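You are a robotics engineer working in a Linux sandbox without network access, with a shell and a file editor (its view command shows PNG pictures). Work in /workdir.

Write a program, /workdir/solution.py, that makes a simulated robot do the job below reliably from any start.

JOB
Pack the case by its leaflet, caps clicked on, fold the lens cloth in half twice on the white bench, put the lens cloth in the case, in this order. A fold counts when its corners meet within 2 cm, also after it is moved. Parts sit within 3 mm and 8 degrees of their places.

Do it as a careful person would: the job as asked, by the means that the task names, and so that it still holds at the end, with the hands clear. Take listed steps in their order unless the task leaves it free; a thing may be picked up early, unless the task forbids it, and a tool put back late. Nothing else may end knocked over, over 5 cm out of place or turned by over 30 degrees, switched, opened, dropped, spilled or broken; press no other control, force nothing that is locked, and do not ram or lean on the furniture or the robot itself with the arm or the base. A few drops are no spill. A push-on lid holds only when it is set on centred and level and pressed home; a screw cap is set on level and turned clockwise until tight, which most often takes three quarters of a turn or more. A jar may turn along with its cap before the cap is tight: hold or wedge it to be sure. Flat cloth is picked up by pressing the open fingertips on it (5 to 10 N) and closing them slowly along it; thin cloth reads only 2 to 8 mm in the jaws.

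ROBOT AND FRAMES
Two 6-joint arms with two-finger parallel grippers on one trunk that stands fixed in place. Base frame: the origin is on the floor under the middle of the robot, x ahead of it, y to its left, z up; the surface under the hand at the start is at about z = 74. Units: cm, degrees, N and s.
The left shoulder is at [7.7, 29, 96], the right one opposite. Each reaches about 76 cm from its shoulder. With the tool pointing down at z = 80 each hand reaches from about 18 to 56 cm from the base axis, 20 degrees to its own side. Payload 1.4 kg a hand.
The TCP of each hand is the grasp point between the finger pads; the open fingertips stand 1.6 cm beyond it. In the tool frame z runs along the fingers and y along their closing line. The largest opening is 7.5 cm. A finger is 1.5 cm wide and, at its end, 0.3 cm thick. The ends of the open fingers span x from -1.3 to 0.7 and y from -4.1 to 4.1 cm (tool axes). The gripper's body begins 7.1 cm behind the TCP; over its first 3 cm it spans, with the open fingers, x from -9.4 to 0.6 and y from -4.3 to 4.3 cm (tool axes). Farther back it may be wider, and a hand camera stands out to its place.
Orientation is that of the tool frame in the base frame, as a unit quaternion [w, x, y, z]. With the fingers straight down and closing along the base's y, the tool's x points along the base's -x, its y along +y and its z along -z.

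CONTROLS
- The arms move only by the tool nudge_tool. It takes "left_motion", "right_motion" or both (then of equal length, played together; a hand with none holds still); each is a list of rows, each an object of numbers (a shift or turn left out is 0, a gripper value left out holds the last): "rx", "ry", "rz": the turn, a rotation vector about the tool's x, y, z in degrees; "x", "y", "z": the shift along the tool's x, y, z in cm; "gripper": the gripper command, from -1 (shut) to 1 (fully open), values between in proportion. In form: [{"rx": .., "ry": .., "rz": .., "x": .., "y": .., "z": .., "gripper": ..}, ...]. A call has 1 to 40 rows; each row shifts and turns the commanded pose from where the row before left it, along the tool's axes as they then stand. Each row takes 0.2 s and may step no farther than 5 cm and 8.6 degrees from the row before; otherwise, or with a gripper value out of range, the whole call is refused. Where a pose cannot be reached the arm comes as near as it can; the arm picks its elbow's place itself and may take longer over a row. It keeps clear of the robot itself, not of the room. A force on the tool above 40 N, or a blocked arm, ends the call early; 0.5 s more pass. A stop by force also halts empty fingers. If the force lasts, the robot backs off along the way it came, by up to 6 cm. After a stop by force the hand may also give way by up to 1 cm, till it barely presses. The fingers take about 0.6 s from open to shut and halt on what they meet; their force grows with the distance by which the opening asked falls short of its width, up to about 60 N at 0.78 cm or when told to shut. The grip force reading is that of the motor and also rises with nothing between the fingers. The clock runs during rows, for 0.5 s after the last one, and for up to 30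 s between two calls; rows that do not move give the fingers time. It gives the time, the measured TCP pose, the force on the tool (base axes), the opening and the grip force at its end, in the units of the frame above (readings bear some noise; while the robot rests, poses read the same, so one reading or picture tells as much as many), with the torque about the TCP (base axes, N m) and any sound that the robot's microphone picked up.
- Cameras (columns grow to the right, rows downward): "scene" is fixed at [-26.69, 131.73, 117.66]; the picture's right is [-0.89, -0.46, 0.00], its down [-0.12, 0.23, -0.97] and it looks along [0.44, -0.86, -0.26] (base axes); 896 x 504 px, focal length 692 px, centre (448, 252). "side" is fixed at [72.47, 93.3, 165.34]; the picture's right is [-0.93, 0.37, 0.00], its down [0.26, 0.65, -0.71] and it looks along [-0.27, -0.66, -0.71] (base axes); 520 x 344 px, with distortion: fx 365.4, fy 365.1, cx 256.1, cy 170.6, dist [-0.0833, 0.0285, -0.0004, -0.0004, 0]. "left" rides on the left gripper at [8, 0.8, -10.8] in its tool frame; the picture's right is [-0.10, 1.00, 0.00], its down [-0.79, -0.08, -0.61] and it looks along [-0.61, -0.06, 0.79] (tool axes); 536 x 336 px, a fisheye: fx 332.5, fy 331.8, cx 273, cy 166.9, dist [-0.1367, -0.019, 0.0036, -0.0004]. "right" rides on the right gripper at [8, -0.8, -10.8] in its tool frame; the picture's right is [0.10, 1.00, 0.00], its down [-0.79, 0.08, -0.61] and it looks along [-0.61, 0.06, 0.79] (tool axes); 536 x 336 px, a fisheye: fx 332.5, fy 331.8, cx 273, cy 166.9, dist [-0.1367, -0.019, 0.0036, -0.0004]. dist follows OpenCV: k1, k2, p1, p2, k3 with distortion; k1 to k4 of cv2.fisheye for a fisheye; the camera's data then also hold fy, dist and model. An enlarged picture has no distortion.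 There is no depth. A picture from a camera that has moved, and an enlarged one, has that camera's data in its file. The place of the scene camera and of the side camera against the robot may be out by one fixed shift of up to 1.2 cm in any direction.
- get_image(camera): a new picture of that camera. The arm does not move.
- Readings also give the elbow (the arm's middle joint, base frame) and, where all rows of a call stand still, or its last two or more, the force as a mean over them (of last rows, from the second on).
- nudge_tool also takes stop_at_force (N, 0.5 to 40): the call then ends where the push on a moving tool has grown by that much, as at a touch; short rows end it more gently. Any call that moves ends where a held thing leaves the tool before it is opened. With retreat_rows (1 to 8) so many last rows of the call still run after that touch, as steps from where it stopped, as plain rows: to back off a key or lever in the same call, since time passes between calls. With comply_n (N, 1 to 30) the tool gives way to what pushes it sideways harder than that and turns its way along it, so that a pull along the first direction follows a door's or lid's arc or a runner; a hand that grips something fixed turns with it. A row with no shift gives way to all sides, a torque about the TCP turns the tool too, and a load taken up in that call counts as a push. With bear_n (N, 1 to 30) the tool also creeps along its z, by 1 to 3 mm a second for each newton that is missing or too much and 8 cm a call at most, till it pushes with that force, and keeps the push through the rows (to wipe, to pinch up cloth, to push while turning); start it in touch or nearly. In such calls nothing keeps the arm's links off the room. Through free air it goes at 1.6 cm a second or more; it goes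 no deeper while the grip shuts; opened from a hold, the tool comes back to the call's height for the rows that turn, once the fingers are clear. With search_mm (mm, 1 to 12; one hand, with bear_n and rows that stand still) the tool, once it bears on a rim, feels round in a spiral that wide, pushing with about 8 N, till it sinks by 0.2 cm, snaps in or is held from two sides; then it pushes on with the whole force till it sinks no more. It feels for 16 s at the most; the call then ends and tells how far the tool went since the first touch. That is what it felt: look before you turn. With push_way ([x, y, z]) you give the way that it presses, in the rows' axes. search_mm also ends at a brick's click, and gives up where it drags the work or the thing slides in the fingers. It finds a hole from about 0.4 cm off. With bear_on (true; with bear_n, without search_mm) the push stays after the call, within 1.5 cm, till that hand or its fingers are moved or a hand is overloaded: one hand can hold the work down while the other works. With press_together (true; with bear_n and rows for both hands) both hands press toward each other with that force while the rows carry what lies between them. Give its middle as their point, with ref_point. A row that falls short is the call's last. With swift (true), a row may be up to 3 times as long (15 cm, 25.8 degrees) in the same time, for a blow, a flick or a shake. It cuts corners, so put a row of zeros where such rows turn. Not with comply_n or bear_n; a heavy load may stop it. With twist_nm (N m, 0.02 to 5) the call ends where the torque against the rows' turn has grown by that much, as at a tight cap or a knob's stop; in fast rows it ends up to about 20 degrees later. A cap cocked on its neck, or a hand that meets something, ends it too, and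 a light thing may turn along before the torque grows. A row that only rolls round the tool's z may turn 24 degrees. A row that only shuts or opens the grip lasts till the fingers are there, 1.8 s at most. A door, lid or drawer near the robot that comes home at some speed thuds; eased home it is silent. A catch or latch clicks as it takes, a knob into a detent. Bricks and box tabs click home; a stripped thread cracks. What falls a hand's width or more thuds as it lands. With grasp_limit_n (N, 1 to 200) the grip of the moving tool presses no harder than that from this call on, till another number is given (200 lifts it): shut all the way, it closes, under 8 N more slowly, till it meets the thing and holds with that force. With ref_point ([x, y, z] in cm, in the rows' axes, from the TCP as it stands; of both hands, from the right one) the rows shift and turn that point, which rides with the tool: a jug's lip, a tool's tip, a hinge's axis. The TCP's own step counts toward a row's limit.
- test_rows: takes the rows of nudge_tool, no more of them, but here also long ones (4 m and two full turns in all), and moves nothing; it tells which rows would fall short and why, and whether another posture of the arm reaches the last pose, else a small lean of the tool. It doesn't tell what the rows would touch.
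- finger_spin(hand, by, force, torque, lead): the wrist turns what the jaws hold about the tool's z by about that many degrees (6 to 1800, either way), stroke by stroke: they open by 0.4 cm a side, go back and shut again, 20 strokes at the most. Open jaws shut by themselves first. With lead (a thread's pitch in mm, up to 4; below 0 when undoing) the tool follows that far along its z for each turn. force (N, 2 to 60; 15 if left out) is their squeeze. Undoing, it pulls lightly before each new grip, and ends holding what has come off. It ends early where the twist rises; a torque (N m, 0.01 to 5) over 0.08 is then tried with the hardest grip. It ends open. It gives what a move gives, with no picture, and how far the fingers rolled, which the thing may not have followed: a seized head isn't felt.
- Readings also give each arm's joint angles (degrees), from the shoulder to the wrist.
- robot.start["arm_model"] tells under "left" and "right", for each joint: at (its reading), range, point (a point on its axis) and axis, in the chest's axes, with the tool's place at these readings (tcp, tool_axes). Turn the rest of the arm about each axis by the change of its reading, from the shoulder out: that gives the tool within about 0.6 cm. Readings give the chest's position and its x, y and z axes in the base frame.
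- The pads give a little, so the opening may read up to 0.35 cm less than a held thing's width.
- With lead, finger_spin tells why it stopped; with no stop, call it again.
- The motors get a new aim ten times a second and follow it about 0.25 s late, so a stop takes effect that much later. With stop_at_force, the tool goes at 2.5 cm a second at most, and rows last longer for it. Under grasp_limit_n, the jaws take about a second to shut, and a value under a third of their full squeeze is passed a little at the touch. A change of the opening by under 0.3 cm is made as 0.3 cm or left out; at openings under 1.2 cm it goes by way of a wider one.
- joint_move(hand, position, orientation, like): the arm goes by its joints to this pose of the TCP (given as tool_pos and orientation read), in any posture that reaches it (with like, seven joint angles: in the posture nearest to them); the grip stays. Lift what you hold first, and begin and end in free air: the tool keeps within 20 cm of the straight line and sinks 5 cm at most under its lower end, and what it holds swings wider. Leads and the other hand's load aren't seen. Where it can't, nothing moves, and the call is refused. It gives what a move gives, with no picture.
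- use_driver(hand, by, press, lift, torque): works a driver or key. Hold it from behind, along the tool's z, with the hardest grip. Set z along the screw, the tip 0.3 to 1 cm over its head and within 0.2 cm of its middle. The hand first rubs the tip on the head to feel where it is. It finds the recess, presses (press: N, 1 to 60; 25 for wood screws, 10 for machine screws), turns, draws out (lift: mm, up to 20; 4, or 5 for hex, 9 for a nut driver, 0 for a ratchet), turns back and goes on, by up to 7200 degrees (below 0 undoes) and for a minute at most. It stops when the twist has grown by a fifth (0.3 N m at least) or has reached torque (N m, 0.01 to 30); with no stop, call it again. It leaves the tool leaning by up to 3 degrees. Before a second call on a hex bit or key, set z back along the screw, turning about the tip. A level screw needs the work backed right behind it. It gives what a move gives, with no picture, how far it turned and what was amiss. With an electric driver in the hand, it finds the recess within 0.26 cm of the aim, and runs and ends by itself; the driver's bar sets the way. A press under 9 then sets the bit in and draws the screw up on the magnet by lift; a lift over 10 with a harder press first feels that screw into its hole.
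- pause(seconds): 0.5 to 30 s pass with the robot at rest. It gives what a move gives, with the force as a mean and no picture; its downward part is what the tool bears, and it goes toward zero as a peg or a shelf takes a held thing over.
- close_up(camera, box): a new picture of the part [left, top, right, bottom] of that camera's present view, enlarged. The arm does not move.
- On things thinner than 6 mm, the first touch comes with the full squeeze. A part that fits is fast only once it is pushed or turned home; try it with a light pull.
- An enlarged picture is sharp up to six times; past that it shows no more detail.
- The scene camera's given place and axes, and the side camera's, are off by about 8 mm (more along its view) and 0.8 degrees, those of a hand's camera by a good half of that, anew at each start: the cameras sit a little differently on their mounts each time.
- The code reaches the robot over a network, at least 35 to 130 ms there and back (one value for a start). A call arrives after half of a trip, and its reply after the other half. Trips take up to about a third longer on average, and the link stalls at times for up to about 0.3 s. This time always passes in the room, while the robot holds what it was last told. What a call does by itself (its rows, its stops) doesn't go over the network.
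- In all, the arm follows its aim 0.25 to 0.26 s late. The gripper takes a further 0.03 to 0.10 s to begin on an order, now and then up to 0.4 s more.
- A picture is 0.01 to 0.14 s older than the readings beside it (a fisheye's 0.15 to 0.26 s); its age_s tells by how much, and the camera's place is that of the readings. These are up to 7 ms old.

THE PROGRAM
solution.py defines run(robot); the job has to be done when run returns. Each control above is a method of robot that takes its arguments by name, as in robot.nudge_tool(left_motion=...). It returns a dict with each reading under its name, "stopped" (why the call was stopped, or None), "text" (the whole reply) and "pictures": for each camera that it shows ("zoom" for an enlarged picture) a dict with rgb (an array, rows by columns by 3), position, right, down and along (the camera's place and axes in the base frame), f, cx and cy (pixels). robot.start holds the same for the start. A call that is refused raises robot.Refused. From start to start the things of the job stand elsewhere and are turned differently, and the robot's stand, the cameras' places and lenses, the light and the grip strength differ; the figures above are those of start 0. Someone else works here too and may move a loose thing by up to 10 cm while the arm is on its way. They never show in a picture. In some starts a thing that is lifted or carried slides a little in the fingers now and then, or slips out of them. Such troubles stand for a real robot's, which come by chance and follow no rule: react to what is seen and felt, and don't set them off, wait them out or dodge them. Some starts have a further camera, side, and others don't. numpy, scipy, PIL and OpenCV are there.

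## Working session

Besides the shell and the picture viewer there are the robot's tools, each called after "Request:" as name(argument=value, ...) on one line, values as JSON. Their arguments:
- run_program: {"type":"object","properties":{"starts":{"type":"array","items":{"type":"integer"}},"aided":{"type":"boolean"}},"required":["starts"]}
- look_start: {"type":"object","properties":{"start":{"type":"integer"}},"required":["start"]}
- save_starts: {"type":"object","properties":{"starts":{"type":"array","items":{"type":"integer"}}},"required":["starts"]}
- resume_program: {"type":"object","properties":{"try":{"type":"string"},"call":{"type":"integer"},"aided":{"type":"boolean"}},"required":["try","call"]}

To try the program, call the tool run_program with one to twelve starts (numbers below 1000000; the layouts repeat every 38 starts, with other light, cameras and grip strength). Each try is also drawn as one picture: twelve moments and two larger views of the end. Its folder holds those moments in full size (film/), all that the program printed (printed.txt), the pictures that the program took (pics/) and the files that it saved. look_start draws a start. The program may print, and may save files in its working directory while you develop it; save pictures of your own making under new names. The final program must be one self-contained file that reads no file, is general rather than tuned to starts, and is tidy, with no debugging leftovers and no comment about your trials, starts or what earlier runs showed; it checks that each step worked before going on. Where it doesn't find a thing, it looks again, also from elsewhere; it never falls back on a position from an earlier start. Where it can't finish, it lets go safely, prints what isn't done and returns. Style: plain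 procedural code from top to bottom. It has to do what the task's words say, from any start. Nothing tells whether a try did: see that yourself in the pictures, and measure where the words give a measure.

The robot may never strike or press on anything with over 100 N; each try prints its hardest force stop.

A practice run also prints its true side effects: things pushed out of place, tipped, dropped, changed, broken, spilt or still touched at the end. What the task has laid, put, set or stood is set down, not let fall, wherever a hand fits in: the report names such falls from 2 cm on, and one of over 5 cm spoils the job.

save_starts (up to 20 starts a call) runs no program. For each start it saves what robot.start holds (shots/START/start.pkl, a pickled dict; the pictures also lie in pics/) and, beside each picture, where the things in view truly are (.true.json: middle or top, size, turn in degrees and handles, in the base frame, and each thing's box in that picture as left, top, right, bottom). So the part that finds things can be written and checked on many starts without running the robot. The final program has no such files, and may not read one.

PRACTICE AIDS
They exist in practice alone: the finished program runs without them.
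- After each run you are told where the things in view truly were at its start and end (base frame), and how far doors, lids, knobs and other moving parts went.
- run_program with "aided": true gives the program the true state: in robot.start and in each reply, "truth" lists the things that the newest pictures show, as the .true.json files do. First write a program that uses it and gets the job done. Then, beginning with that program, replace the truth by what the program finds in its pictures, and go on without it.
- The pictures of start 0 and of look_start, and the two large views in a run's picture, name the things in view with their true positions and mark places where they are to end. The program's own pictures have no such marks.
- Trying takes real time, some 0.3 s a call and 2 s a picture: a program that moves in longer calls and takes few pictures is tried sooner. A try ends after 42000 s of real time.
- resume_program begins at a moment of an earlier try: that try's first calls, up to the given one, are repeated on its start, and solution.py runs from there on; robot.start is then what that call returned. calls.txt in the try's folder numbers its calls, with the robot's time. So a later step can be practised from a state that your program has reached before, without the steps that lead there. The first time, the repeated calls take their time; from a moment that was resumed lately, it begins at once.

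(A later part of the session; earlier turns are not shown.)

Request:
run_program(starts=[99,90,84,87,81,106,156], aided=true)

```text
start 99: the program ran to its end; ended at 235 s after 118 calls; force stops 0; side effects: none; picture: runs/069_start99/film.png
truly, at the start (base frame, cm): polish tin middle [35.1, -39.2, 75.6], turned 99.0 degrees; eye loupe middle [44.4, -17.0, 75.8], turned 0.0 degrees; lens brush middle [43.0, -9.6, 77.8], turned -24.0 degrees; dust blower middle [37.4, -20.7, 78.6], turned -95.0 degrees; swab tube middle [32.8, -27.6, 77.5], turned -59.0 degrees; lens cleaner middle [43.8, -31.3, 78.1], turned 73.0 degrees; cleaner cap middle [41.1, 3.3, 75.3], turned -56.0 degrees; swab cap middle [33.9, 7.1, 74.7], turned -25.0 degrees; polish cap middle [33.4, -12.1, 74.6], turned 20.0 degrees; lens cloth middle [51.1, 27.5, 74.0], its own corners [[40.8, 45.5, 74.1], [33.4, 18.4, 74.1], [60.6, 10.4, 74.1], [68.1, 37.5, 74.1]], 100% lying open; white bench top [64.0, 3.5, 74.0], turned -90.0 degrees; case top [58.0, -20.9, 74.5], turned -90.0 degrees; blue case middle [58.0, -14.5, 75.2], turned -90.0 degrees
truly, at the end (base frame, cm): polish tin middle [35.1, -39.2, 75.6], turned 99.0 degrees; eye loupe middle [44.4, -17.0, 75.8], turned 0.0 degrees; lens brush middle [43.0, -9.6, 77.8], turned -24.0 degrees; dust blower middle [37.4, -20.7, 78.6], turned -95.0 degrees; swab tube middle [32.8, -27.6, 77.5], turned -59.0 degrees; lens cleaner middle [43.8, -31.3, 78.1], turned 73.0 degrees; cleaner cap middle [41.1, 3.3, 75.3], turned -56.0 degrees; swab cap middle [33.9, 7.1, 74.7], turned -25.0 degrees; polish cap middle [33.4, -12.1, 74.6], turned 20.0 degrees; lens cloth middle [43.3, 17.4, 74.5], its own corners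 [[51.5, 25.0, 74.2], [49.5, 25.1, 75.1], [39.5, 14.1, 75.0], [50.6, 23.8, 74.1]], 29% lying open; white bench top [64.0, 3.5, 74.0], turned -90.0 degrees; case top [58.0, -20.9, 74.5], turned -90.0 degrees; blue case middle [58.0, -14.5, 75.2], turned -90.0 degrees
fold 1 gap 0.5 -0.3 shear -0.2 -0.2
rel2 u [ 3.   1.  -6.3  2.3] v [ 3.8  3.4 -9.6  2.4] max 16.2

start 90: the program ran to its end; ended at 202 s after 88 calls; force stops 0; side effects: none; picture: runs/069_start90/film.png
truly, at the start (base frame, cm): polish tin middle [41.4, -38.1, 75.6], turned -83.0 degrees; eye loupe middle [48.7, -14.3, 75.8], turned -99.0 degrees; lens brush middle [47.9, -7.1, 77.8], turned -152.0 degrees; dust blower middle [57.4, -45.2, 78.6], turned 39.0 degrees; swab tube middle [49.5, -30.1, 77.5], turned 164.0 degrees; lens cleaner middle [42.0, -27.0, 78.1], turned -85.0 degrees; cleaner cap middle [38.3, 5.8, 75.3], turned 114.0 degrees; swab cap middle [45.7, 2.6, 74.7], turned -108.0 degrees; polish cap middle [39.2, -13.2, 74.6], turned -110.0 degrees; lens cloth middle [58.0, 28.8, 74.0], its own corners [[45.1, 44.9, 74.1], [41.9, 17.0, 74.1], [70.0, 13.3, 74.1], [73.3, 41.2, 74.1]], 100% lying open; white bench top [69.0, 3.5, 74.0], turned -90.0 degrees; case top [63.0, -20.9, 74.5], turned -90.0 degrees; blue case middle [63.0, -14.5, 75.2], turned -90.0 degrees
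truly, at the end (base frame, cm): polish tin middle [41.4, -38.1, 75.6], turned -83.0 degrees; eye loupe middle [48.7, -14.3, 75.8], turned -99.0 degrees; lens brush middle [47.9, -7.1, 77.8], turned -152.0 degrees; dust blower middle [57.4, -45.2, 78.6], turned 39.0 degrees; swab tube middle [49.5, -30.1, 77.5], turned 164.0 degrees; lens cleaner middle [42.0, -27.0, 78.1], turned -85.0 degrees; cleaner cap middle [38.3, 5.8, 75.3], turned 114.0 degrees; swab cap middle [45.7, 2.6, 74.7], turned -108.0 degrees; polish cap middle [39.2, -13.2, 74.6], turned -110.0 degrees; lens cloth middle [51.2, 18.1, 74.2], its own corners [[66.5, 24.2, 74.1], [38.5, 26.2, 74.1], [37.0, 24.2, 74.1], [65.1, 24.1, 74.1]], 53% lying open; white bench top [69.0, 3.5, 74.0], turned -90.0 degrees; case top [63.0, -20.9, 74.5], turned -90.0 degrees; blue case middle [63.0, -14.5, 75.2], turned -90.0 degrees
fold 1 gap 0.2 2.1 shear -1.4 -1.4
FAILED   raise Trouble('there is no way to ' + what)
<run_path>.Trouble: there is no way to fold the strip

start 84: the program ran to its end; ended at 270 s after 135 calls; force stops 0; side effects: none; picture: runs/069_start84/film.png
truly, at the start (base frame, cm): polish tin middle [41.1, -10.8, 75.6], turned -3.0 degrees; eye loupe middle [34.8, -17.7, 75.8], turned 104.0 degrees; lens brush middle [42.3, -1.6, 77.8], turned 65.0 degrees; dust blower middle [47.3, -39.2, 78.6], turned 63.0 degrees; swab tube middle [33.3, -25.3, 77.5], turned -130.0 degrees; lens cleaner middle [42.4, -24.7, 78.1], turned -38.0 degrees; cleaner cap middle [41.7, 9.1, 75.3], turned -91.0 degrees; swab cap middle [32.6, 3.0, 74.7], turned 162.0 degrees; polish cap middle [43.9, -18.2, 74.6], turned 85.0 degrees; lens cloth middle [54.9, 33.3, 74.0],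 its own corners [[37.9, 45.0, 74.1], [43.1, 17.3, 74.1], [71.0, 22.0, 74.1], [65.9, 49.7, 74.1]], 100% lying open; white bench top [64.0, 8.5, 74.0], turned -90.0 degrees; case top [58.0, -15.9, 74.5], turned -90.0 degrees; blue case middle [58.0, -9.5, 75.2], turned -90.0 degrees
truly, at the end (base frame, cm): polish tin middle [41.1, -10.8, 75.6], turned -3.0 degrees; eye loupe middle [34.8, -17.7, 75.8], turned 104.0 degrees; lens brush middle [42.3, -1.6, 77.8], turned 65.0 degrees; dust blower middle [47.3, -39.2, 78.6], turned 63.0 degrees; swab tube middle [33.3, -25.3, 77.5], turned -130.0 degrees; lens cleaner middle [42.4, -24.7, 78.1], turned -38.0 degrees; cleaner cap middle [41.7, 9.1, 75.3], turned -91.0 degrees; swab cap middle [32.6, 3.0, 74.7], turned 162.0 degrees; polish cap middle [43.9, -18.2, 74.6], turned 85.0 degrees; lens cloth middle [41.2, 23.2, 74.4], its own corners [[47.1, 31.9, 74.1], [45.1, 31.3, 75.5], [40.0, 29.0, 75.2], [46.6, 30.4, 74.1]], 27% lying open; white bench top [64.0, 8.5, 74.0], turned -90.0 degrees; case top [58.0, -15.9, 74.5], turned -90.0 degrees; blue case middle [58.0, -9.5, 75.2], turned -90.0 degrees; leaflet middle [82.6, 0.2, 87.3], turned -95.0 degrees
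fold 1 gap 1.0 0.7 shear -0.7 -0.8
rel2 u [ 2.4  0.4 -4.7  1.9] v [ 1.3  0.7 -1.8 -0.2] max 7.7

start 87: the program ran to its end; ended at 236 s after 116 calls; force stops 0; side effects: none; picture: runs/069_start87/film.png
truly, at the start (base frame, cm): polish tin middle [38.0, -22.0, 75.6], turned -149.0 degrees; eye loupe middle [39.4, -46.9, 75.8], turned -65.0 degrees; lens brush middle [28.4, -19.5, 77.8], turned 173.0 degrees; dust blower middle [30.0, -39.6, 78.6], turned -156.0 degrees; swab tube middle [38.0, -32.6, 77.5], turned -173.0 degrees; lens cleaner middle [34.2, -14.1, 78.1], turned 105.0 degrees; cleaner cap middle [33.0, -5.1, 75.3], turned 153.0 degrees; swab cap middle [38.8, -6.2, 74.7], turned -56.0 degrees; polish cap middle [29.2, -28.3, 74.6], turned 79.0 degrees; lens cloth middle [51.2, 20.3, 74.0], its own corners [[39.4, 37.3, 74.1], [34.4, 9.7, 74.1], [62.2, 4.1, 74.1], [67.3, 31.7, 74.1]], 100% lying open; white bench top [59.0, -6.5, 74.0], turned -90.0 degrees; case top [53.0, -30.9, 74.5], turned -90.0 degrees; blue case middle [53.0, -24.5, 75.2], turned -90.0 degrees
truly, at the end (base frame, cm): polish tin middle [38.0, -22.0, 75.6], turned -149.0 degrees; eye loupe middle [39.4, -46.9, 75.8], turned -65.0 degrees; lens brush middle [28.4, -19.5, 77.8], turned 173.0 degrees; dust blower middle [30.0, -39.6, 78.6], turned -156.0 degrees; swab tube middle [38.0, -32.6, 77.5], turned -173.0 degrees; lens cleaner middle [34.2, -14.1, 78.1], turned 105.0 degrees; cleaner cap middle [33.0, -5.1, 75.3], turned 153.0 degrees; swab cap middle [38.8, -6.2, 74.7], turned -56.0 degrees; polish cap middle [29.2, -28.3, 74.6], turned 79.0 degrees; lens cloth middle [38.4, 16.2, 74.4], its own corners [[44.7, 24.0, 74.1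], [43.1, 24.2, 75.4], [42.1, 24.1, 75.9], [44.3, 22.7, 74.1]], 28% lying open; white bench top [59.0, -6.5, 74.0], turned -90.0 degrees; case top [53.0, -30.9, 74.5], turned -90.0 degrees
fold 1 gap 1.4 -0.1 shear -0.2 -0.2
rel2 u [ 1.2 -0.4 -1.4  0.6] v [ 0.1  0.5  0.5 -1.1] max 3.2

start 81: the program ran to its end; ended at 286 s after 136 calls; force stops 0; side effects: none; picture: runs/069_start81/film.png
truly, at the start (base frame, cm): polish tin middle [38.4, -30.8, 75.6], turned 38.0 degrees; eye loupe middle [37.1, -14.2, 75.8], turned -1.0 degrees; lens brush middle [30.1, -13.9, 77.8], turned -83.0 degrees; dust blower middle [44.8, -44.4, 78.6], turned 178.0 degrees; swab tube middle [28.4, -23.6, 77.5], turned 72.0 degrees; lens cleaner middle [37.7, -4.5, 78.1], turned 145.0 degrees; cleaner cap middle [31.8, 7.7, 75.3], turned 27.0 degrees; swab cap middle [33.0, 2.2, 74.7], turned 22.0 degrees; polish cap middle [36.9, -22.5, 74.6], turned -29.0 degrees; lens cloth middle [47.9, 27.9, 74.0], its own corners [[32.5, 41.6, 74.1], [34.2, 13.5, 74.1], [62.5, 14.7, 74.1], [60.8, 42.8, 74.1]], 100% lying open; white bench top [59.0, 3.5, 74.0], turned -90.0 degrees; case top [53.0, -20.9, 74.5], turned -90.0 degrees; blue case middle [53.0, -14.5, 75.2], turned -90.0 degrees
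truly, at the end (base frame, cm): polish tin middle [38.4, -30.8, 75.6], turned 38.0 degrees; eye loupe middle [37.1, -14.2, 75.8], turned -1.0 degrees; lens brush middle [30.1, -13.9, 77.8], turned -83.0 degrees; dust blower middle [44.8, -44.4, 78.6], turned 178.0 degrees; swab tube middle [28.4, -23.6, 77.5], turned 72.0 degrees; lens cleaner middle [37.7, -4.5, 78.1], turned 145.0 degrees; cleaner cap middle [31.8, 7.7, 75.3], turned 27.0 degrees; swab cap middle [33.0, 2.2, 74.7], turned 22.0 degrees; polish cap middle [36.9, -22.5, 74.6], turned -29.0 degrees; lens cloth middle [42.0, 18.1, 74.4], its own corners [[49.6, 25.7, 74.2], [48.6, 25.4, 75.0], [37.7, 16.9, 75.0], [48.8, 24.6, 74.1]], 27% lying open; white bench top [59.0, 3.5, 74.0], turned -90.0 degrees; case top [53.0, -20.9, 74.5], turned -90.0 degrees; blue case middle [53.0, -14.5, 75.2], turned -90.0 degrees; leaflet middle [76.2, -0.9, 87.3], turned -96.0 degrees
fold 1 gap 0.4 -0.1 shear -0.4 -0.4
rel2 u [ 2.8  1.9 -7.   2.3] v [ 3.2  2.7 -7.8  1.9] max 14.8

start 106: the program ran to its end; ended at 261 s after 127 calls; force stops 0; side effects: none; picture: runs/069_start106/film.png
truly, at the start (base frame, cm): polish tin middle [40.2, -47.1, 75.6], turned -83.0 degrees; eye loupe middle [38.0, -30.1, 75.8], turned 155.0 degrees; lens brush middle [36.6, -22.4, 77.8], turned -58.0 degrees; dust blower middle [31.2, -43.0, 78.6], turned -77.0 degrees; swab tube middle [24.5, -21.0, 77.5], turned 141.0 degrees; lens cleaner middle [35.9, -13.5, 78.1], turned 143.0 degrees; cleaner cap middle [41.7, -3.4, 75.3], turned -29.0 degrees; swab cap middle [30.8, -3.3, 74.7], turned 1.0 degrees; polish cap middle [30.8, -22.9, 74.6], turned -96.0 degrees; lens cloth middle [46.5,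 15.8, 74.0], its own corners [[27.8, 24.5, 74.1], [37.6, -1.7, 74.1], [64.3, 7.4, 74.1], [54.6, 33.8, 74.1]], 100% lying open; white bench top [59.0, -6.5, 74.0], turned -90.0 degrees; case top [53.0, -30.9, 74.5], turned -90.0 degrees; blue case middle [53.0, -24.5, 75.2], turned -90.0 degrees
truly, at the end (base frame, cm): polish tin middle [40.2, -47.1, 75.6], turned -83.0 degrees; eye loupe middle [38.0, -30.1, 75.8], turned 155.0 degrees; lens brush middle [36.6, -22.4, 77.8], turned -58.0 degrees; dust blower middle [31.2, -43.0, 78.6], turned -77.0 degrees; swab tube middle [24.5, -21.0, 77.5], turned 141.0 degrees; lens cleaner middle [35.9, -13.5, 78.1], turned 143.0 degrees; cleaner cap middle [41.7, -3.4, 75.3], turned -29.0 degrees; swab cap middle [30.8, -3.3, 74.7], turned 1.0 degrees; polish cap middle [30.8, -22.9, 74.6], turned -96.0 degrees; lens cloth middle [40.1, 14.7, 74.4], its own corners [[44.9, 23.5, 74.1], [43.8, 23.5, 74.5], [42.1, 23.3, 74.1], [45.9, 21.5, 74.1]], 28% lying open; white bench top [59.0, -6.5, 74.0], turned -90.0 degrees; case top [53.0, -30.9, 74.5], turned -90.0 degrees
fold 1 gap 0.5 -0.4 shear -0.2 -0.3
rel2 u [ 0.8 -0.3 -2.   1.5] v [ 0.5  0.6  0.6 -1.7] max 4.2

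start 156: the program ran to its end; ended at 240 s after 121 calls; force stops 0; side effects: none; picture: runs/069_start156/film.png
truly, at the start (base frame, cm): polish tin middle [31.2, -34.3, 75.6], turned -82.0 degrees; eye loupe middle [37.9, -22.4, 75.8], turned -93.0 degrees; lens brush middle [37.7, -28.2, 77.8], turned 51.0 degrees; dust blower middle [34.0, -43.2, 78.6], turned 106.0 degrees; swab tube middle [38.0, -8.8, 77.5], turned -84.0 degrees; lens cleaner middle [29.7, -26.4, 78.1], turned -116.0 degrees; cleaner cap middle [36.3, -3.0, 75.3], turned 171.0 degrees; swab cap middle [28.4, -4.0, 74.7], turned -64.0 degrees; polish cap middle [29.4, -19.3, 74.6], turned -78.0 degrees; lens cloth middle [47.6, 25.7, 74.0], its own corners [[33.2, 40.5, 74.1], [32.8, 12.4, 74.1], [61.1, 11.4, 74.1], [61.6, 39.5, 74.1]], 100% lying open; white bench top [59.0, -1.5, 74.0], turned -90.0 degrees; case top [53.0, -25.9, 74.5], turned -90.0 degrees; blue case middle [53.0, -19.5, 75.2], turned -90.0 degrees
truly, at the end (base frame, cm): polish tin middle [31.2, -34.3, 75.6], turned -82.0 degrees; eye loupe middle [37.9, -22.4, 75.8], turned -93.0 degrees; lens brush middle [37.7, -28.2, 77.8], turned 51.0 degrees; dust blower middle [34.0, -43.2, 78.6], turned 106.0 degrees; swab tube middle [38.0, -8.8, 77.5], turned -84.0 degrees; lens cleaner middle [29.7, -26.4, 78.1], turned -116.0 degrees; cleaner cap middle [36.3, -3.0, 75.3], turned 171.0 degrees; swab cap middle [28.4, -4.0, 74.7], turned -64.0 degrees; polish cap middle [29.4, -19.3, 74.6], turned -78.0 degrees; lens cloth middle [37.2, 19.1, 74.4], its own corners [[43.3, 27.2, 74.2], [42.1, 27.4, 75.4], [40.3, 27.3, 75.6], [42.3, 26.0, 74.1]], 29% lying open; white bench top [59.0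, -1.5, 74.0], turned -90.0 degrees; case top [53.0, -25.9, 74.5], turned -90.0 degrees; blue case middle [53.0, -19.5, 75.2], turned -90.0 degrees
fold 1 gap 1.3 -0.1 shear -0.3 -0.2
rel2 u [ 1.3  0.2 -1.5 -0. ] v [-0.2  0.4  0.8 -1. ] max 3.3
```

```bash
cd /workdir/runs; for s in 99 84 87 81 106 156; do echo == $s; grep -E "^(strip  |landed2|shut2|way2|laid2|stroked2|rel2|aim far|fold \[ ?[0-9-]+\. )" 069_start$s/log.txt; done; grep -v settle 069_start90/log.txt | head -30
```

```text
== 99
strip   u [28.3  0.2  0.  28.1] v [ 0.1 -0.3  0.  -0.4] z [0.2 0.2 0.1 0.1] max 28.3 w 7.48 3.51 [12.6 -0.4 17. ] [  3.6 -73.1  24.2] 71
fold [ 0. 35.  0.] [ 0. 25.  0.]
landed2 u [28.3  0.2  0.  28.1] v [ 0.1 -0.3  0.  -0.4] z [0.2 0.2 0.1 0.1] max 28.3 w 6.47 6.5 [ 1.9 -0.9 -0.1] [  2.3 -13.2  -0. ] 86
shut2   u [28.   4.2  4.4 27.7] v [ 0.  -0.5 -0.1 -0.5] z [0.2 0.2 0.  0.1] max 23.8 w 0.87 0.41 [ 3.9 -0.8 -0.2] [  4.4 -13.    0. ] 89
way2    u [15.  -0.  -3.5 14.5] v [  1.7  -0.7 -11.2   0.5] z [ 0.2 10.3  2.3  0.1] max 22.6 w 0.87 0.38 [-0.1 -1.   9.9] [  0.7 -13.1   9.5] 92
aim far left [49.69 23.65] [50.47 24.92] [-5.41 -1.27]
aim far right [47.47 10.78] [49.94  9.89] [-5.62  0.6 ]
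aim far left [50.47 24.92] [50.47 25.17] [-5.41 -1.27]
aim far right [49.95 10.15] [48.97  9.9 ] [-5.62  0.6 ]
laid2   u [15.1  8.9  1.6 14.5] v [  1.7   0.7 -10.7   0.4] z [0.2 1.4 1.4 0.1] max 18.4 w 0.87 0.41 [8.5 0.5 0.9] [ 10.4 -11.5   0.3] 100
stroked2 u [15.2 13.3  5.9 14.6] v [  2.1   1.7 -11.4   0.7] z [0.2 1.  1.2 0.1] max 16.4 w 2.99 2.93 [16.1  0.8  1. ] [ 17.4 -11.1   0.7] 101
rel2    u [15.2 13.3  6.  14.6] v [  2.1   1.7 -11.2   0.7] z [0.2 1.1 1.  0.1] max 16.2 w 2.99 2.93 [15.8  1.6  7. ] [ 17.4 -12.3   6.3] 102
== 84
strip   u [28.9  0.8  0.  28.2] v [ 0.9  0.7  0.  -0.1] z [0.2 0.1 0.1 0.1] max 28.9 w 7.5 3.45 [ 4.2 -2.  16.5] [ -6.5 -74.7  23.9] 88
fold [ 0. 35.  0.] [ 0. 25.  0.]
landed2 u [28.9  0.8  0.  28.2] v [ 0.9  0.7  0.  -0.1] z [0.2 0.1 0.1 0.1] max 28.9 w 6.49 6.44 [ 2.   0.1 -0.1] [  2.6 -11.2   0.1] 103
shut2   u [28.3  4.6  3.2 27.6] v [ 0.8  0.5 -0.4 -0.3] z [0.2 1.  0.1 0.1] max 25.1 w 0.23 0.3 [ 4.2  0.1 -0.1] [  4.4 -11.    0.1] 106
way2    u [14.5  0.5 -0.5 14.1] v [ 2.3  0.5 -0.4  1. ] z [ 0.2 11.   9.   0.1] max 17.8 w 0.23 0.3 [0.3 0.  9.8] [  0.6 -10.9   9.9] 109
aim far left [46.29 29.52] [45.58 31.38] [-5.34 -1.35]
aim far right [45.29 17.55] [47.72 16.25] [-5.47  0.68]
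aim far left [45.58 31.38] [45.79 32.13] [-5.34 -1.35]
aim far right [47.93 17.  ] [46.92 16.47] [-5.47  0.68]
laid2   u [14.9  9.   7.9 14.3] v [2.8 2.4 1.4 1.5] z [0.2 2.  0.5 0.1] max 7.2 w 0.23 0.3 [8.7 2.1 0.8] [10.3 -8.6  1.3] 117
stroked2 u [15.5 13.5  8.5 15.1] v [3.3 2.6 0.2 1.7] z [0.2 1.5 1.2 0.1] max 7.7 w 3.01 3.01 [15.9  2.4  0.8] [17.3 -8.5  1.3] 118
rel2    u [15.5 13.5  8.5 15.1] v [3.3 2.6 0.2 1.7] z [0.1 1.5 1.2 0.1] max 7.7 w 3.01 3.01 [16.   3.2  6.7] [ 16.9 -10.1   5.7] 119
== 87
strip   u [28.3  0.2  0.  28.2] v [ 0.6 -0.1  0.  -0.8] z [0.1 0.2 0.1 0.1] max 28.3 w 7.48 3.54 [19.2 -1.4 16.3] [-14.9 -64.5  24.3] 70
fold [ 0. 35.  0.] [ 0. 25.  0.]
landed2 u [28.3  0.2  0.  28.2] v [ 0.6 -0.1  0.  -0.8] z [0.1 0.2 0.1 0.1] max 28.3 w 6.45 6.53 [ 3.3  0.3 -0.2] [  2.9 -11.7   0.2] 84
shut2   u [27.8  4.5  4.5 27.7] v [ 0.4 -0.4 -0.3 -1. ] z [0.1 1.1 0.1 0.1] max 23.3 w 0.24 0.27 [ 5.6  0.2 -0.3] [  4.8 -11.5   0.5] 87
way2    u [14.8  0.6  0.6 14.7] v [ 1.6 -0.3 -0.3  0.2] z [ 0.1 10.6  9.7  0.1] max 17.8 w 0.24 0.27 [1.8 0.3 9.6] [  1.  -11.4   9.7] 90
aim far left [45.22 23.81] [44.88 25.58] [-5.22 -1.43]
aim far right [46.77 11.74] [47.26 11.1 ] [-5.27  0.55]
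aim far left [44.88 25.58] [45.25 25.83] [-5.22 -1.43]
aim far right [47.63 11.35] [46.77 10.98] [-5.27  0.55]
laid2   u [15.2  9.5  9.6 14.7] v [1.4 1.1 1.2 0.1] z [0.1 2.1 1.2 0.1] max 6.0 w 0.24 0.27 [10.7  1.7  0.8] [10.6 -9.5  1. ] 98
stroked2 u [15.2 13.7 12.8 14.7] v [1.6 2.  2.1 0.3] z [0.1 1.4 1.7 0.1] max 3.0 w 3.0 3.05 [17.6  2.   0.4] [17.2 -9.6  0.7] 99
rel2    u [15.2 13.7 12.7 14.7] v [1.6 2.  2.  0.3] z [0.1 1.4 1.9 0.1] max 3.2 w 3.0 3.05 [17.8  2.9  6.8] [ 17.1 -10.6   6.2] 100
== 81
strip   u [28.6  0.4  0.  28.1] v [ 0.1 -0.1  0.  -0.3] z [0.2 0.2 0.1 0.1] max 28.6 w 7.44 3.52 [14.5 -1.9 16.4] [  3.7 -73.6  24.1] 89
fold [ 0. 35.  0.] [ 0. 25.  0.]
landed2 u [28.6  0.4 -0.1 28.1] v [ 0.1 -0.  -0.  -0.3] z [0.2 0.2 0.1 0.1] max 28.7 w 6.44 6.48 [ 2.1 -0.1 -0.4] [  2.2 -12.5   0.1] 104
shut2   u [27.9  3.9  3.8 27.5] v [ 0.5 -0.5 -0.3 -0.1] z [0.2 0.2 0.  0.1] max 24.0 w 0.88 1.0 [ 4.1 -0.3 -0.3] [  4.4 -12.4   0.2] 107
way2    u [15.4  0.  -1.9 14.8] v [  0.6  -1.1 -10.2  -0.5] z [ 0.2 10.4  2.   0.1] max 20.5 w 0.84 1.0 [ 0.1 -0.8  9.9] [  0.5 -12.7   9.6] 110
aim far left [49.24 25.81] [49.22 25.71] [-5.27 -1.34]
aim far right [46.54 11.64] [48.09 10.94] [-5.16  0.8 ]
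aim far left [49.22 25.71] [49.27 25.7 ] [-5.27 -1.34]
aim far right [48.14 10.93] [47.38 10.92] [-5.16  0.8 ]
laid2   u [15.4  9.2  1.5 14.7] v [ 0.6 -0.7 -8.4 -0.6] z [0.2 1.2 1.8 0.1] max 16.6 w 0.84 1.0 [ 9.3 -0.3  0.7] [ 10.5 -12.2   0.3] 118
stroked2 u [15.3 14.3  5.4 14.7] v [ 1.2  0.8 -9.7 -0. ] z [0.2 1.  1.  0.1] max 14.8 w 2.92 2.92 [17.1  0.1  1.1] [ 17.7 -12.1   0.6] 119
rel2    u [15.3 14.3  5.4 14.7] v [ 1.3  0.8 -9.7  0.1] z [0.2 1.  1.  0.1] max 14.8 w 2.92 2.92 [16.8  0.6  6.9] [ 17.6 -13.4   6.3] 120
== 106
strip   u [28.3  0.3  0.  28.2] v [ 0.  -0.4  0.  -0.5] z [0.2 0.2 0.1 0.1] max 28.3 w 7.45 3.46 [15.8 -2.6 16.4] [-15.1 -64.1  24.3] 77
fold [ 0. 35.  0.] [ 0. 25.  0.]
landed2 u [28.3  0.3  0.1 28.2] v [ 0.  -0.6 -0.2 -0.5] z [0.2 0.2 0.1 0.1] max 28.2 w 6.53 6.45 [ 2.3 -1.1 -0. ] [  2.5 -13.1   0.4] 93
shut2   u [27.8  3.7  3.9 27.7] v [ 0.1 -1.  -0.4 -0.4] z [0.2 0.3 0.2 0.1] max 24.1 w 0.84 0.99 [ 3.7 -1.1 -0.2] [  4.7 -13.1   0.5] 96
way2    u [13.9 -0.7 -1.5 14.8] v [ 2.4 -1.1 -9.2  0.2] z [ 0.1 10.   2.9  0.1] max 19.5 w 0.82 0.98 [-0.4 -1.3  9.8] [  1.  -13.    9.9] 99
aim far left [45.23 22.06] [44.64 24.25] [-5.29 -1.35]
aim far right [46.49 10.07] [49.44  9.55] [-5.47  0.87]
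aim far left [44.64 24.25] [44.48 24.33] [-5.29 -1.35]
aim far right [49.27  9.63] [48.04  9.46] [-5.47  0.87]
laid2   u [14.   8.5  2.6 14.8] v [ 2.3  1.3 -5.5 -0. ] z [0.1 1.2 1.3 0.1] max 13.8 w 0.82 0.36 [8.6 1.3 0.7] [ 10.9 -10.3   1.1] 107
stroked2 u [14.2 13.1 11.3 15.1] v [2.4 2.5 2.4 0. ] z [0.1 0.5 0.1 0.1] max 4.5 w 2.87 2.95 [16.   1.4  0.6] [ 17.6 -10.2   0.8] 108
rel2    u [14.6 13.6 11.8 15.4] v [ 1.9  2.   2.1 -0.2] z [0.1 0.5 0.1 0.1] max 4.2 w 2.87 2.95 [15.8  2.4  6.9] [ 17.9 -11.6   6.4] 109
== 156
strip   u [28.4  0.2  0.  28.1] v [ 0.6 -0.1  0.  -0.7] z [0.2 0.2 0.1 0.1] max 28.4 w 7.49 3.46 [22.6 -3.3 16.5] [-24.1 -62.2  24.1] 75
fold [ 0. 35.  0.] [ 0. 25.  0.]
landed2 u [28.4  0.2  0.  28.1] v [ 0.6 -0.1  0.  -0.7] z [0.2 0.2 0.1 0.1] max 28.4 w 6.48 6.46 [ 1.4 -0.4 -0.1] [  1.6 -12.5  -0. ] 89
shut2   u [27.7  4.2  4.2 27.6] v [ 0.7 -0.5 -0.3 -0.6] z [0.1 0.8 0.2 0.1] max 23.5 w 0.36 0.43 [ 3.3 -0.5 -0.1] [  3.6 -12.2   0.3] 92
way2    u [14.4  0.4  0.4 14.3] v [ 2.7 -0.5 -0.4  1.1] z [ 0.1 10.9 10.2  0.1] max 18.0 w 0.24 0.43 [-0.3 -0.7  9.8] [ -0.4 -12.4   9.7] 95
aim far left [40.61 25.77] [39.28 28.33] [-5.3 -1.4]
aim far right [43.7  15.08] [45.97 14.42] [-5.24  0.8 ]
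aim far left [39.28 28.33] [40.17 28.52] [-5.3 -1.4]
aim far right [46.86 14.61] [44.87 13.79] [-5.24  0.8 ]
laid2   u [16.1 10.  10.  15.1] v [2.  1.7 1.8 0.7] z [0.1 1.8 1.2 0.1] max 6.3 w 0.24 0.43 [9.  1.6 0.8] [ 9.  -9.7  0.7] 103
stroked2 u [16.5 15.9 13.4 15.6] v [2.  2.3 3.  0.7] z [0.1 0.7 1.6 0.1] max 3.5 w 3.02 3.02 [16.5  1.9  0.6] [16.  -9.6  0.6] 104
rel2    u [17.  15.9 14.1 15.6] v [1.2 1.8 2.2 0.4] z [0.2 1.4 1.6 0.1] max 3.3 w 3.02 3.02 [16.4  3.   6.9] [ 16.2 -10.7   6.5] 105
cost reach the cloth with both hands 0.4
cost slide the cloth into reach -19.7
cost reach the cloth with both hands -0.4
FLAT call 53 (array([50.89, 24.85]), 85.60128784179688, 28.874759674072266, 28.107797622680664)
cost lay down the folded cloth 2.2
cost look at the cloth 0.7
aim right [63.35  8.92] [35.52 12.35] -0.5052990990416444
cost look at the cloth 0.5
aim left [65.96 37.37] [37.9  40.49] 0.6561800263906449
fold [50.75 13.27] 0 [ 0. 45.  0.] [ 0. 15.  0.]
strip rect [51.14 18.65] [87.27 13.63 28.3 ] 2
STRIP call 85 (array([51.14, 18.65]), 87.27368927001953, 13.626848220825195, 28.300697326660156)
o [37.  24.2] -2.143760865223411
strip   u [29.5  1.4  0.  28.1] v [1.1 2.1 0.  1. ] z [0.1 0.1 0.1 0.1] max 29.5 w 7.45 3.51 [15.  -1.9 16.2] [-10.7 -70.3  23.9] 85
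cost fold the strip 226.4
Traceback (most recent call last):
  File "solution.py", line 1905, in run
    Q=packet(fold_second(Q),'packet');dump();log('PACKET call',len(CALLS),Q)
             ~~~~~~~~~~~^^^
  File "solution.py", line 1636, in fold_second
    cheapest([flip_costs(middle[None], line, width, length)], 'fold the strip')
    ~~~~~~~~^^^^^^^^^^^^^^^^^^^^^^^^^^^^^^^^^^^^^^^^^^^^^^^^^^^^^^^^^^^^^^^^^^^
  File "solution.py", line 1443, in cheapest
    raise Trouble('there is no way to ' + what)
<run_path>.Trouble: there is no way to fold the strip
```

```bash
cd /workdir/dev; cat zv.py; ls ../runs/069_start87; python3 zv.py 260 069_start99 069_start84 069_start87 069_start81 069_start106 069_start156
```

```text
"""python3 dev/zv.py H pattern... : rows of z*.png, one or more per run"""
import sys,glob,cv2,numpy as np
H=int(sys.argv[1]);rows=[]
for pat in sys.argv[2:]:
    run,_,sel=pat.partition(':');fs=sorted(glob.glob(f'/workdir/runs/{run}/z*.png'));fs=[fs[int(i)] for i in sel.split(',')] if sel else fs
    rows.append([])
    for f in fs:
        im=cv2.imread(f);im=cv2.resize(im,None,fx=H/im.shape[0],fy=H/im.shape[0],interpolation=cv2.INTER_AREA)
        cv2.putText(im,f.split('/')[-1][:-4],(3,12),0,.45,(0,0,255),1)
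        if sum(i.shape[1] for i in rows[-1])+im.shape[1]>1900: rows.append([])
        rows[-1].append(im)
w=max(sum(i.shape[1] for i in r) for r in rows if r)
cv2.imwrite('/workdir/v/a.png',np.vstack([np.pad(np.hstack(r),((0,0),(0,w-sum(i.shape[1] for i in r)),(0,0))) for r in rows if r]))
calls.txt
d.pkl
film
film.png
log.txt
pics
printed.txt
solution.py
z00_strip.png
z01_rel2.png
z02_packet.png
```

```bash
cd /workdir/runs; for d in 06[0-8]_*; do if grep -q "^shut2" $d/log.txt; then echo "== $d $(head -1 $d/log.txt | cut -c1-90)"; grep -E "^(shut2|laid2|rel2)" $d/log.txt | cut -c1-135; fi; done
```

```text
== 066_start46 again 056_start46 OPT['pull']=4
shut2   u [28.2  3.2  3.2 27.7] v [ 0.1 -0.1 -0.1 -0.5] z [0.2 0.3 0.1 0.1] max 25.0 w 0.43 0.47 [ 3.1 -0.6 -0.3] [  2.8 -11.6   0.2] 2
laid2   u [15.2 10.8 10.8 15. ] v [1.4 0.3 0.2 0.6] z [0.2 1.6 1.3 0.1] max 4.7 w 0.43 0.43 [10.7 -0.2  0.9] [ 10.1 -11.    1. ] 31
rel2    u [15.2 13.2 12.1 15. ] v [1.4 0.2 0.2 0.6] z [0.2 1.8 1.8 0.1] max 3.7 w 6.12 5.81 [14.1  0.2  6.7] [ 12.7 -10.9   6.4] 33
== 067_start46 again 056_start46 OPT['pull']=4
shut2   u [28.2  3.   2.9 27.7] v [ 0.3 -0.  -0.  -0.4] z [0.2 0.4 0.1 0.1] max 25.3 w 0.51 0.47 [ 2.9 -0.7 -0.3] [  3.1 -11.4   0.3] 2
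laid2   u [15.6 11.1 11.1 15.2] v [2.1 1.7 1.6 1.2] z [0.1 1.6 1.3 0.1] max 4.8 w 0.23 0.43 [10.9  1.2  0.9] [10.9 -9.1  0.8] 31
rel2    u [15.8 14.5 13.8 15.3] v [1.6 1.3 1.6 0.8] z [0.2 1.6 1.6 0.1] max 2.4 w 6.01 6.01 [18.4  1.4  6.4] [ 11.7 -11.9   0.7] 33
== 068_start49 {'gape': 3.6}
shut2   u [28.2  1.8  0.2 27.4] v [-0.9 -0.6 -0.4  0.7] z [0.2 0.3 0.1 0.1] max 28.0 w 0.68 0.86 [ 3.  -0.2 -0.2] [  3.1 -11.3   0.6] 9
laid2   u [16.  11.8  2.7 14.8] v [ -0.3   0.7 -14.3   1.1] z [0.1 1.  1.9 0.1] max 19.6 w 0.13 0.86 [12.6  1.6  0.5] [13.  -9.1  1.2] 
rel2    u [16.3 13.3  6.8 14.9] v [ -0.    0.7 -13.7   1.3] z [0.1 0.7 1.9 0.1] max 17.2 w 4.58 4.55 [18.5  1.6  6. ] [ 16.7 -10.3   4.
== 068_start52 {'gape': 4.2, 'out': 1.0}
shut2   u [29.1  2.8  2.8 27.6] v [-1.4 -0.2  0.   1. ] z [0.1 1.4 0.1 0.2] max 26.3 w 0.2 0.43 [ 2.3 -1.1 -0.1] [  2.9 -12.6   0.1] 11
laid2   u [16.7 11.7 11.6 15.1] v [-1.4  0.6  0.8  1. ] z [0.1 2.4 1.  0.1] max 5.9 w 0.2 0.43 [11.4 -0.2  0.6] [ 12.2 -11.4   0.8] 122
rel2    u [17.  15.3 15.5 15.6] v [-2.8 -0.5 -0.1 -0.1] z [0.1 0.2 1.3 0.1] max 3.2 w 4.35 4.32 [17.2 -0.1  4.1] [ 16.5 -13.    3.3] 12
== 068_start61 {'gape': 6.5, 'stroke': 5.5}
shut2   u [29.2  3.9  4.  27.3] v [-1.9 -0.4 -0.3  0.8] z [0.1 2.8 0.1 0.2] max 25.5 w 0.29 0.97 [ 3.2 -1.3 -0.5] [  4.6 -12.7   0.1] 9
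laid2   u [16.  10.7 10.7 13.9] v [-0.2  0.4  0.9  2.3] z [0.1 4.2 1.4 0.2] max 6.7 w 0.21 0.97 [ 9.9 -0.1  0.8] [ 11.1 -11.4   0.7] 10
rel2    u [16.  15.1 14.4 13.9] v [-0.2  0.7  1.3  2.3] z [0.1 0.3 0.9 0.2] max 3.2 w 4.35 4.56 [17.2  0.2  6.4] [ 18.1 -11.5   5.2] 10
== 068_start68 {'squeeze': 8}
shut2   u [29.5  3.1  3.  27.7] v [-0.8 -0.2  0.   1.4] z [0.1 1.3 0.1 0.2] max 26.5 w 0.23 0.43 [ 2.5 -0.2 -0.5] [  4.5 -11.3   0.6] 1
laid2   u [15.9  8.9  8.8 14. ] v [2.  3.9 3.7 4. ] z [0.1 2.6 1.3 0.2] max 7.7 w 0.23 0.33 [8.3 3.6 0.7] [11.2 -6.9  1.3] 112
rel2    u [15.7 11.9 11.7 14.3] v [0.  3.3 3.4 2.4] z [0.1 0.2 1.7 0.1] max 5.5 w 4.32 4.52 [14.1  3.9  6.5] [ 10.1 -10.2   1.5] 114
```

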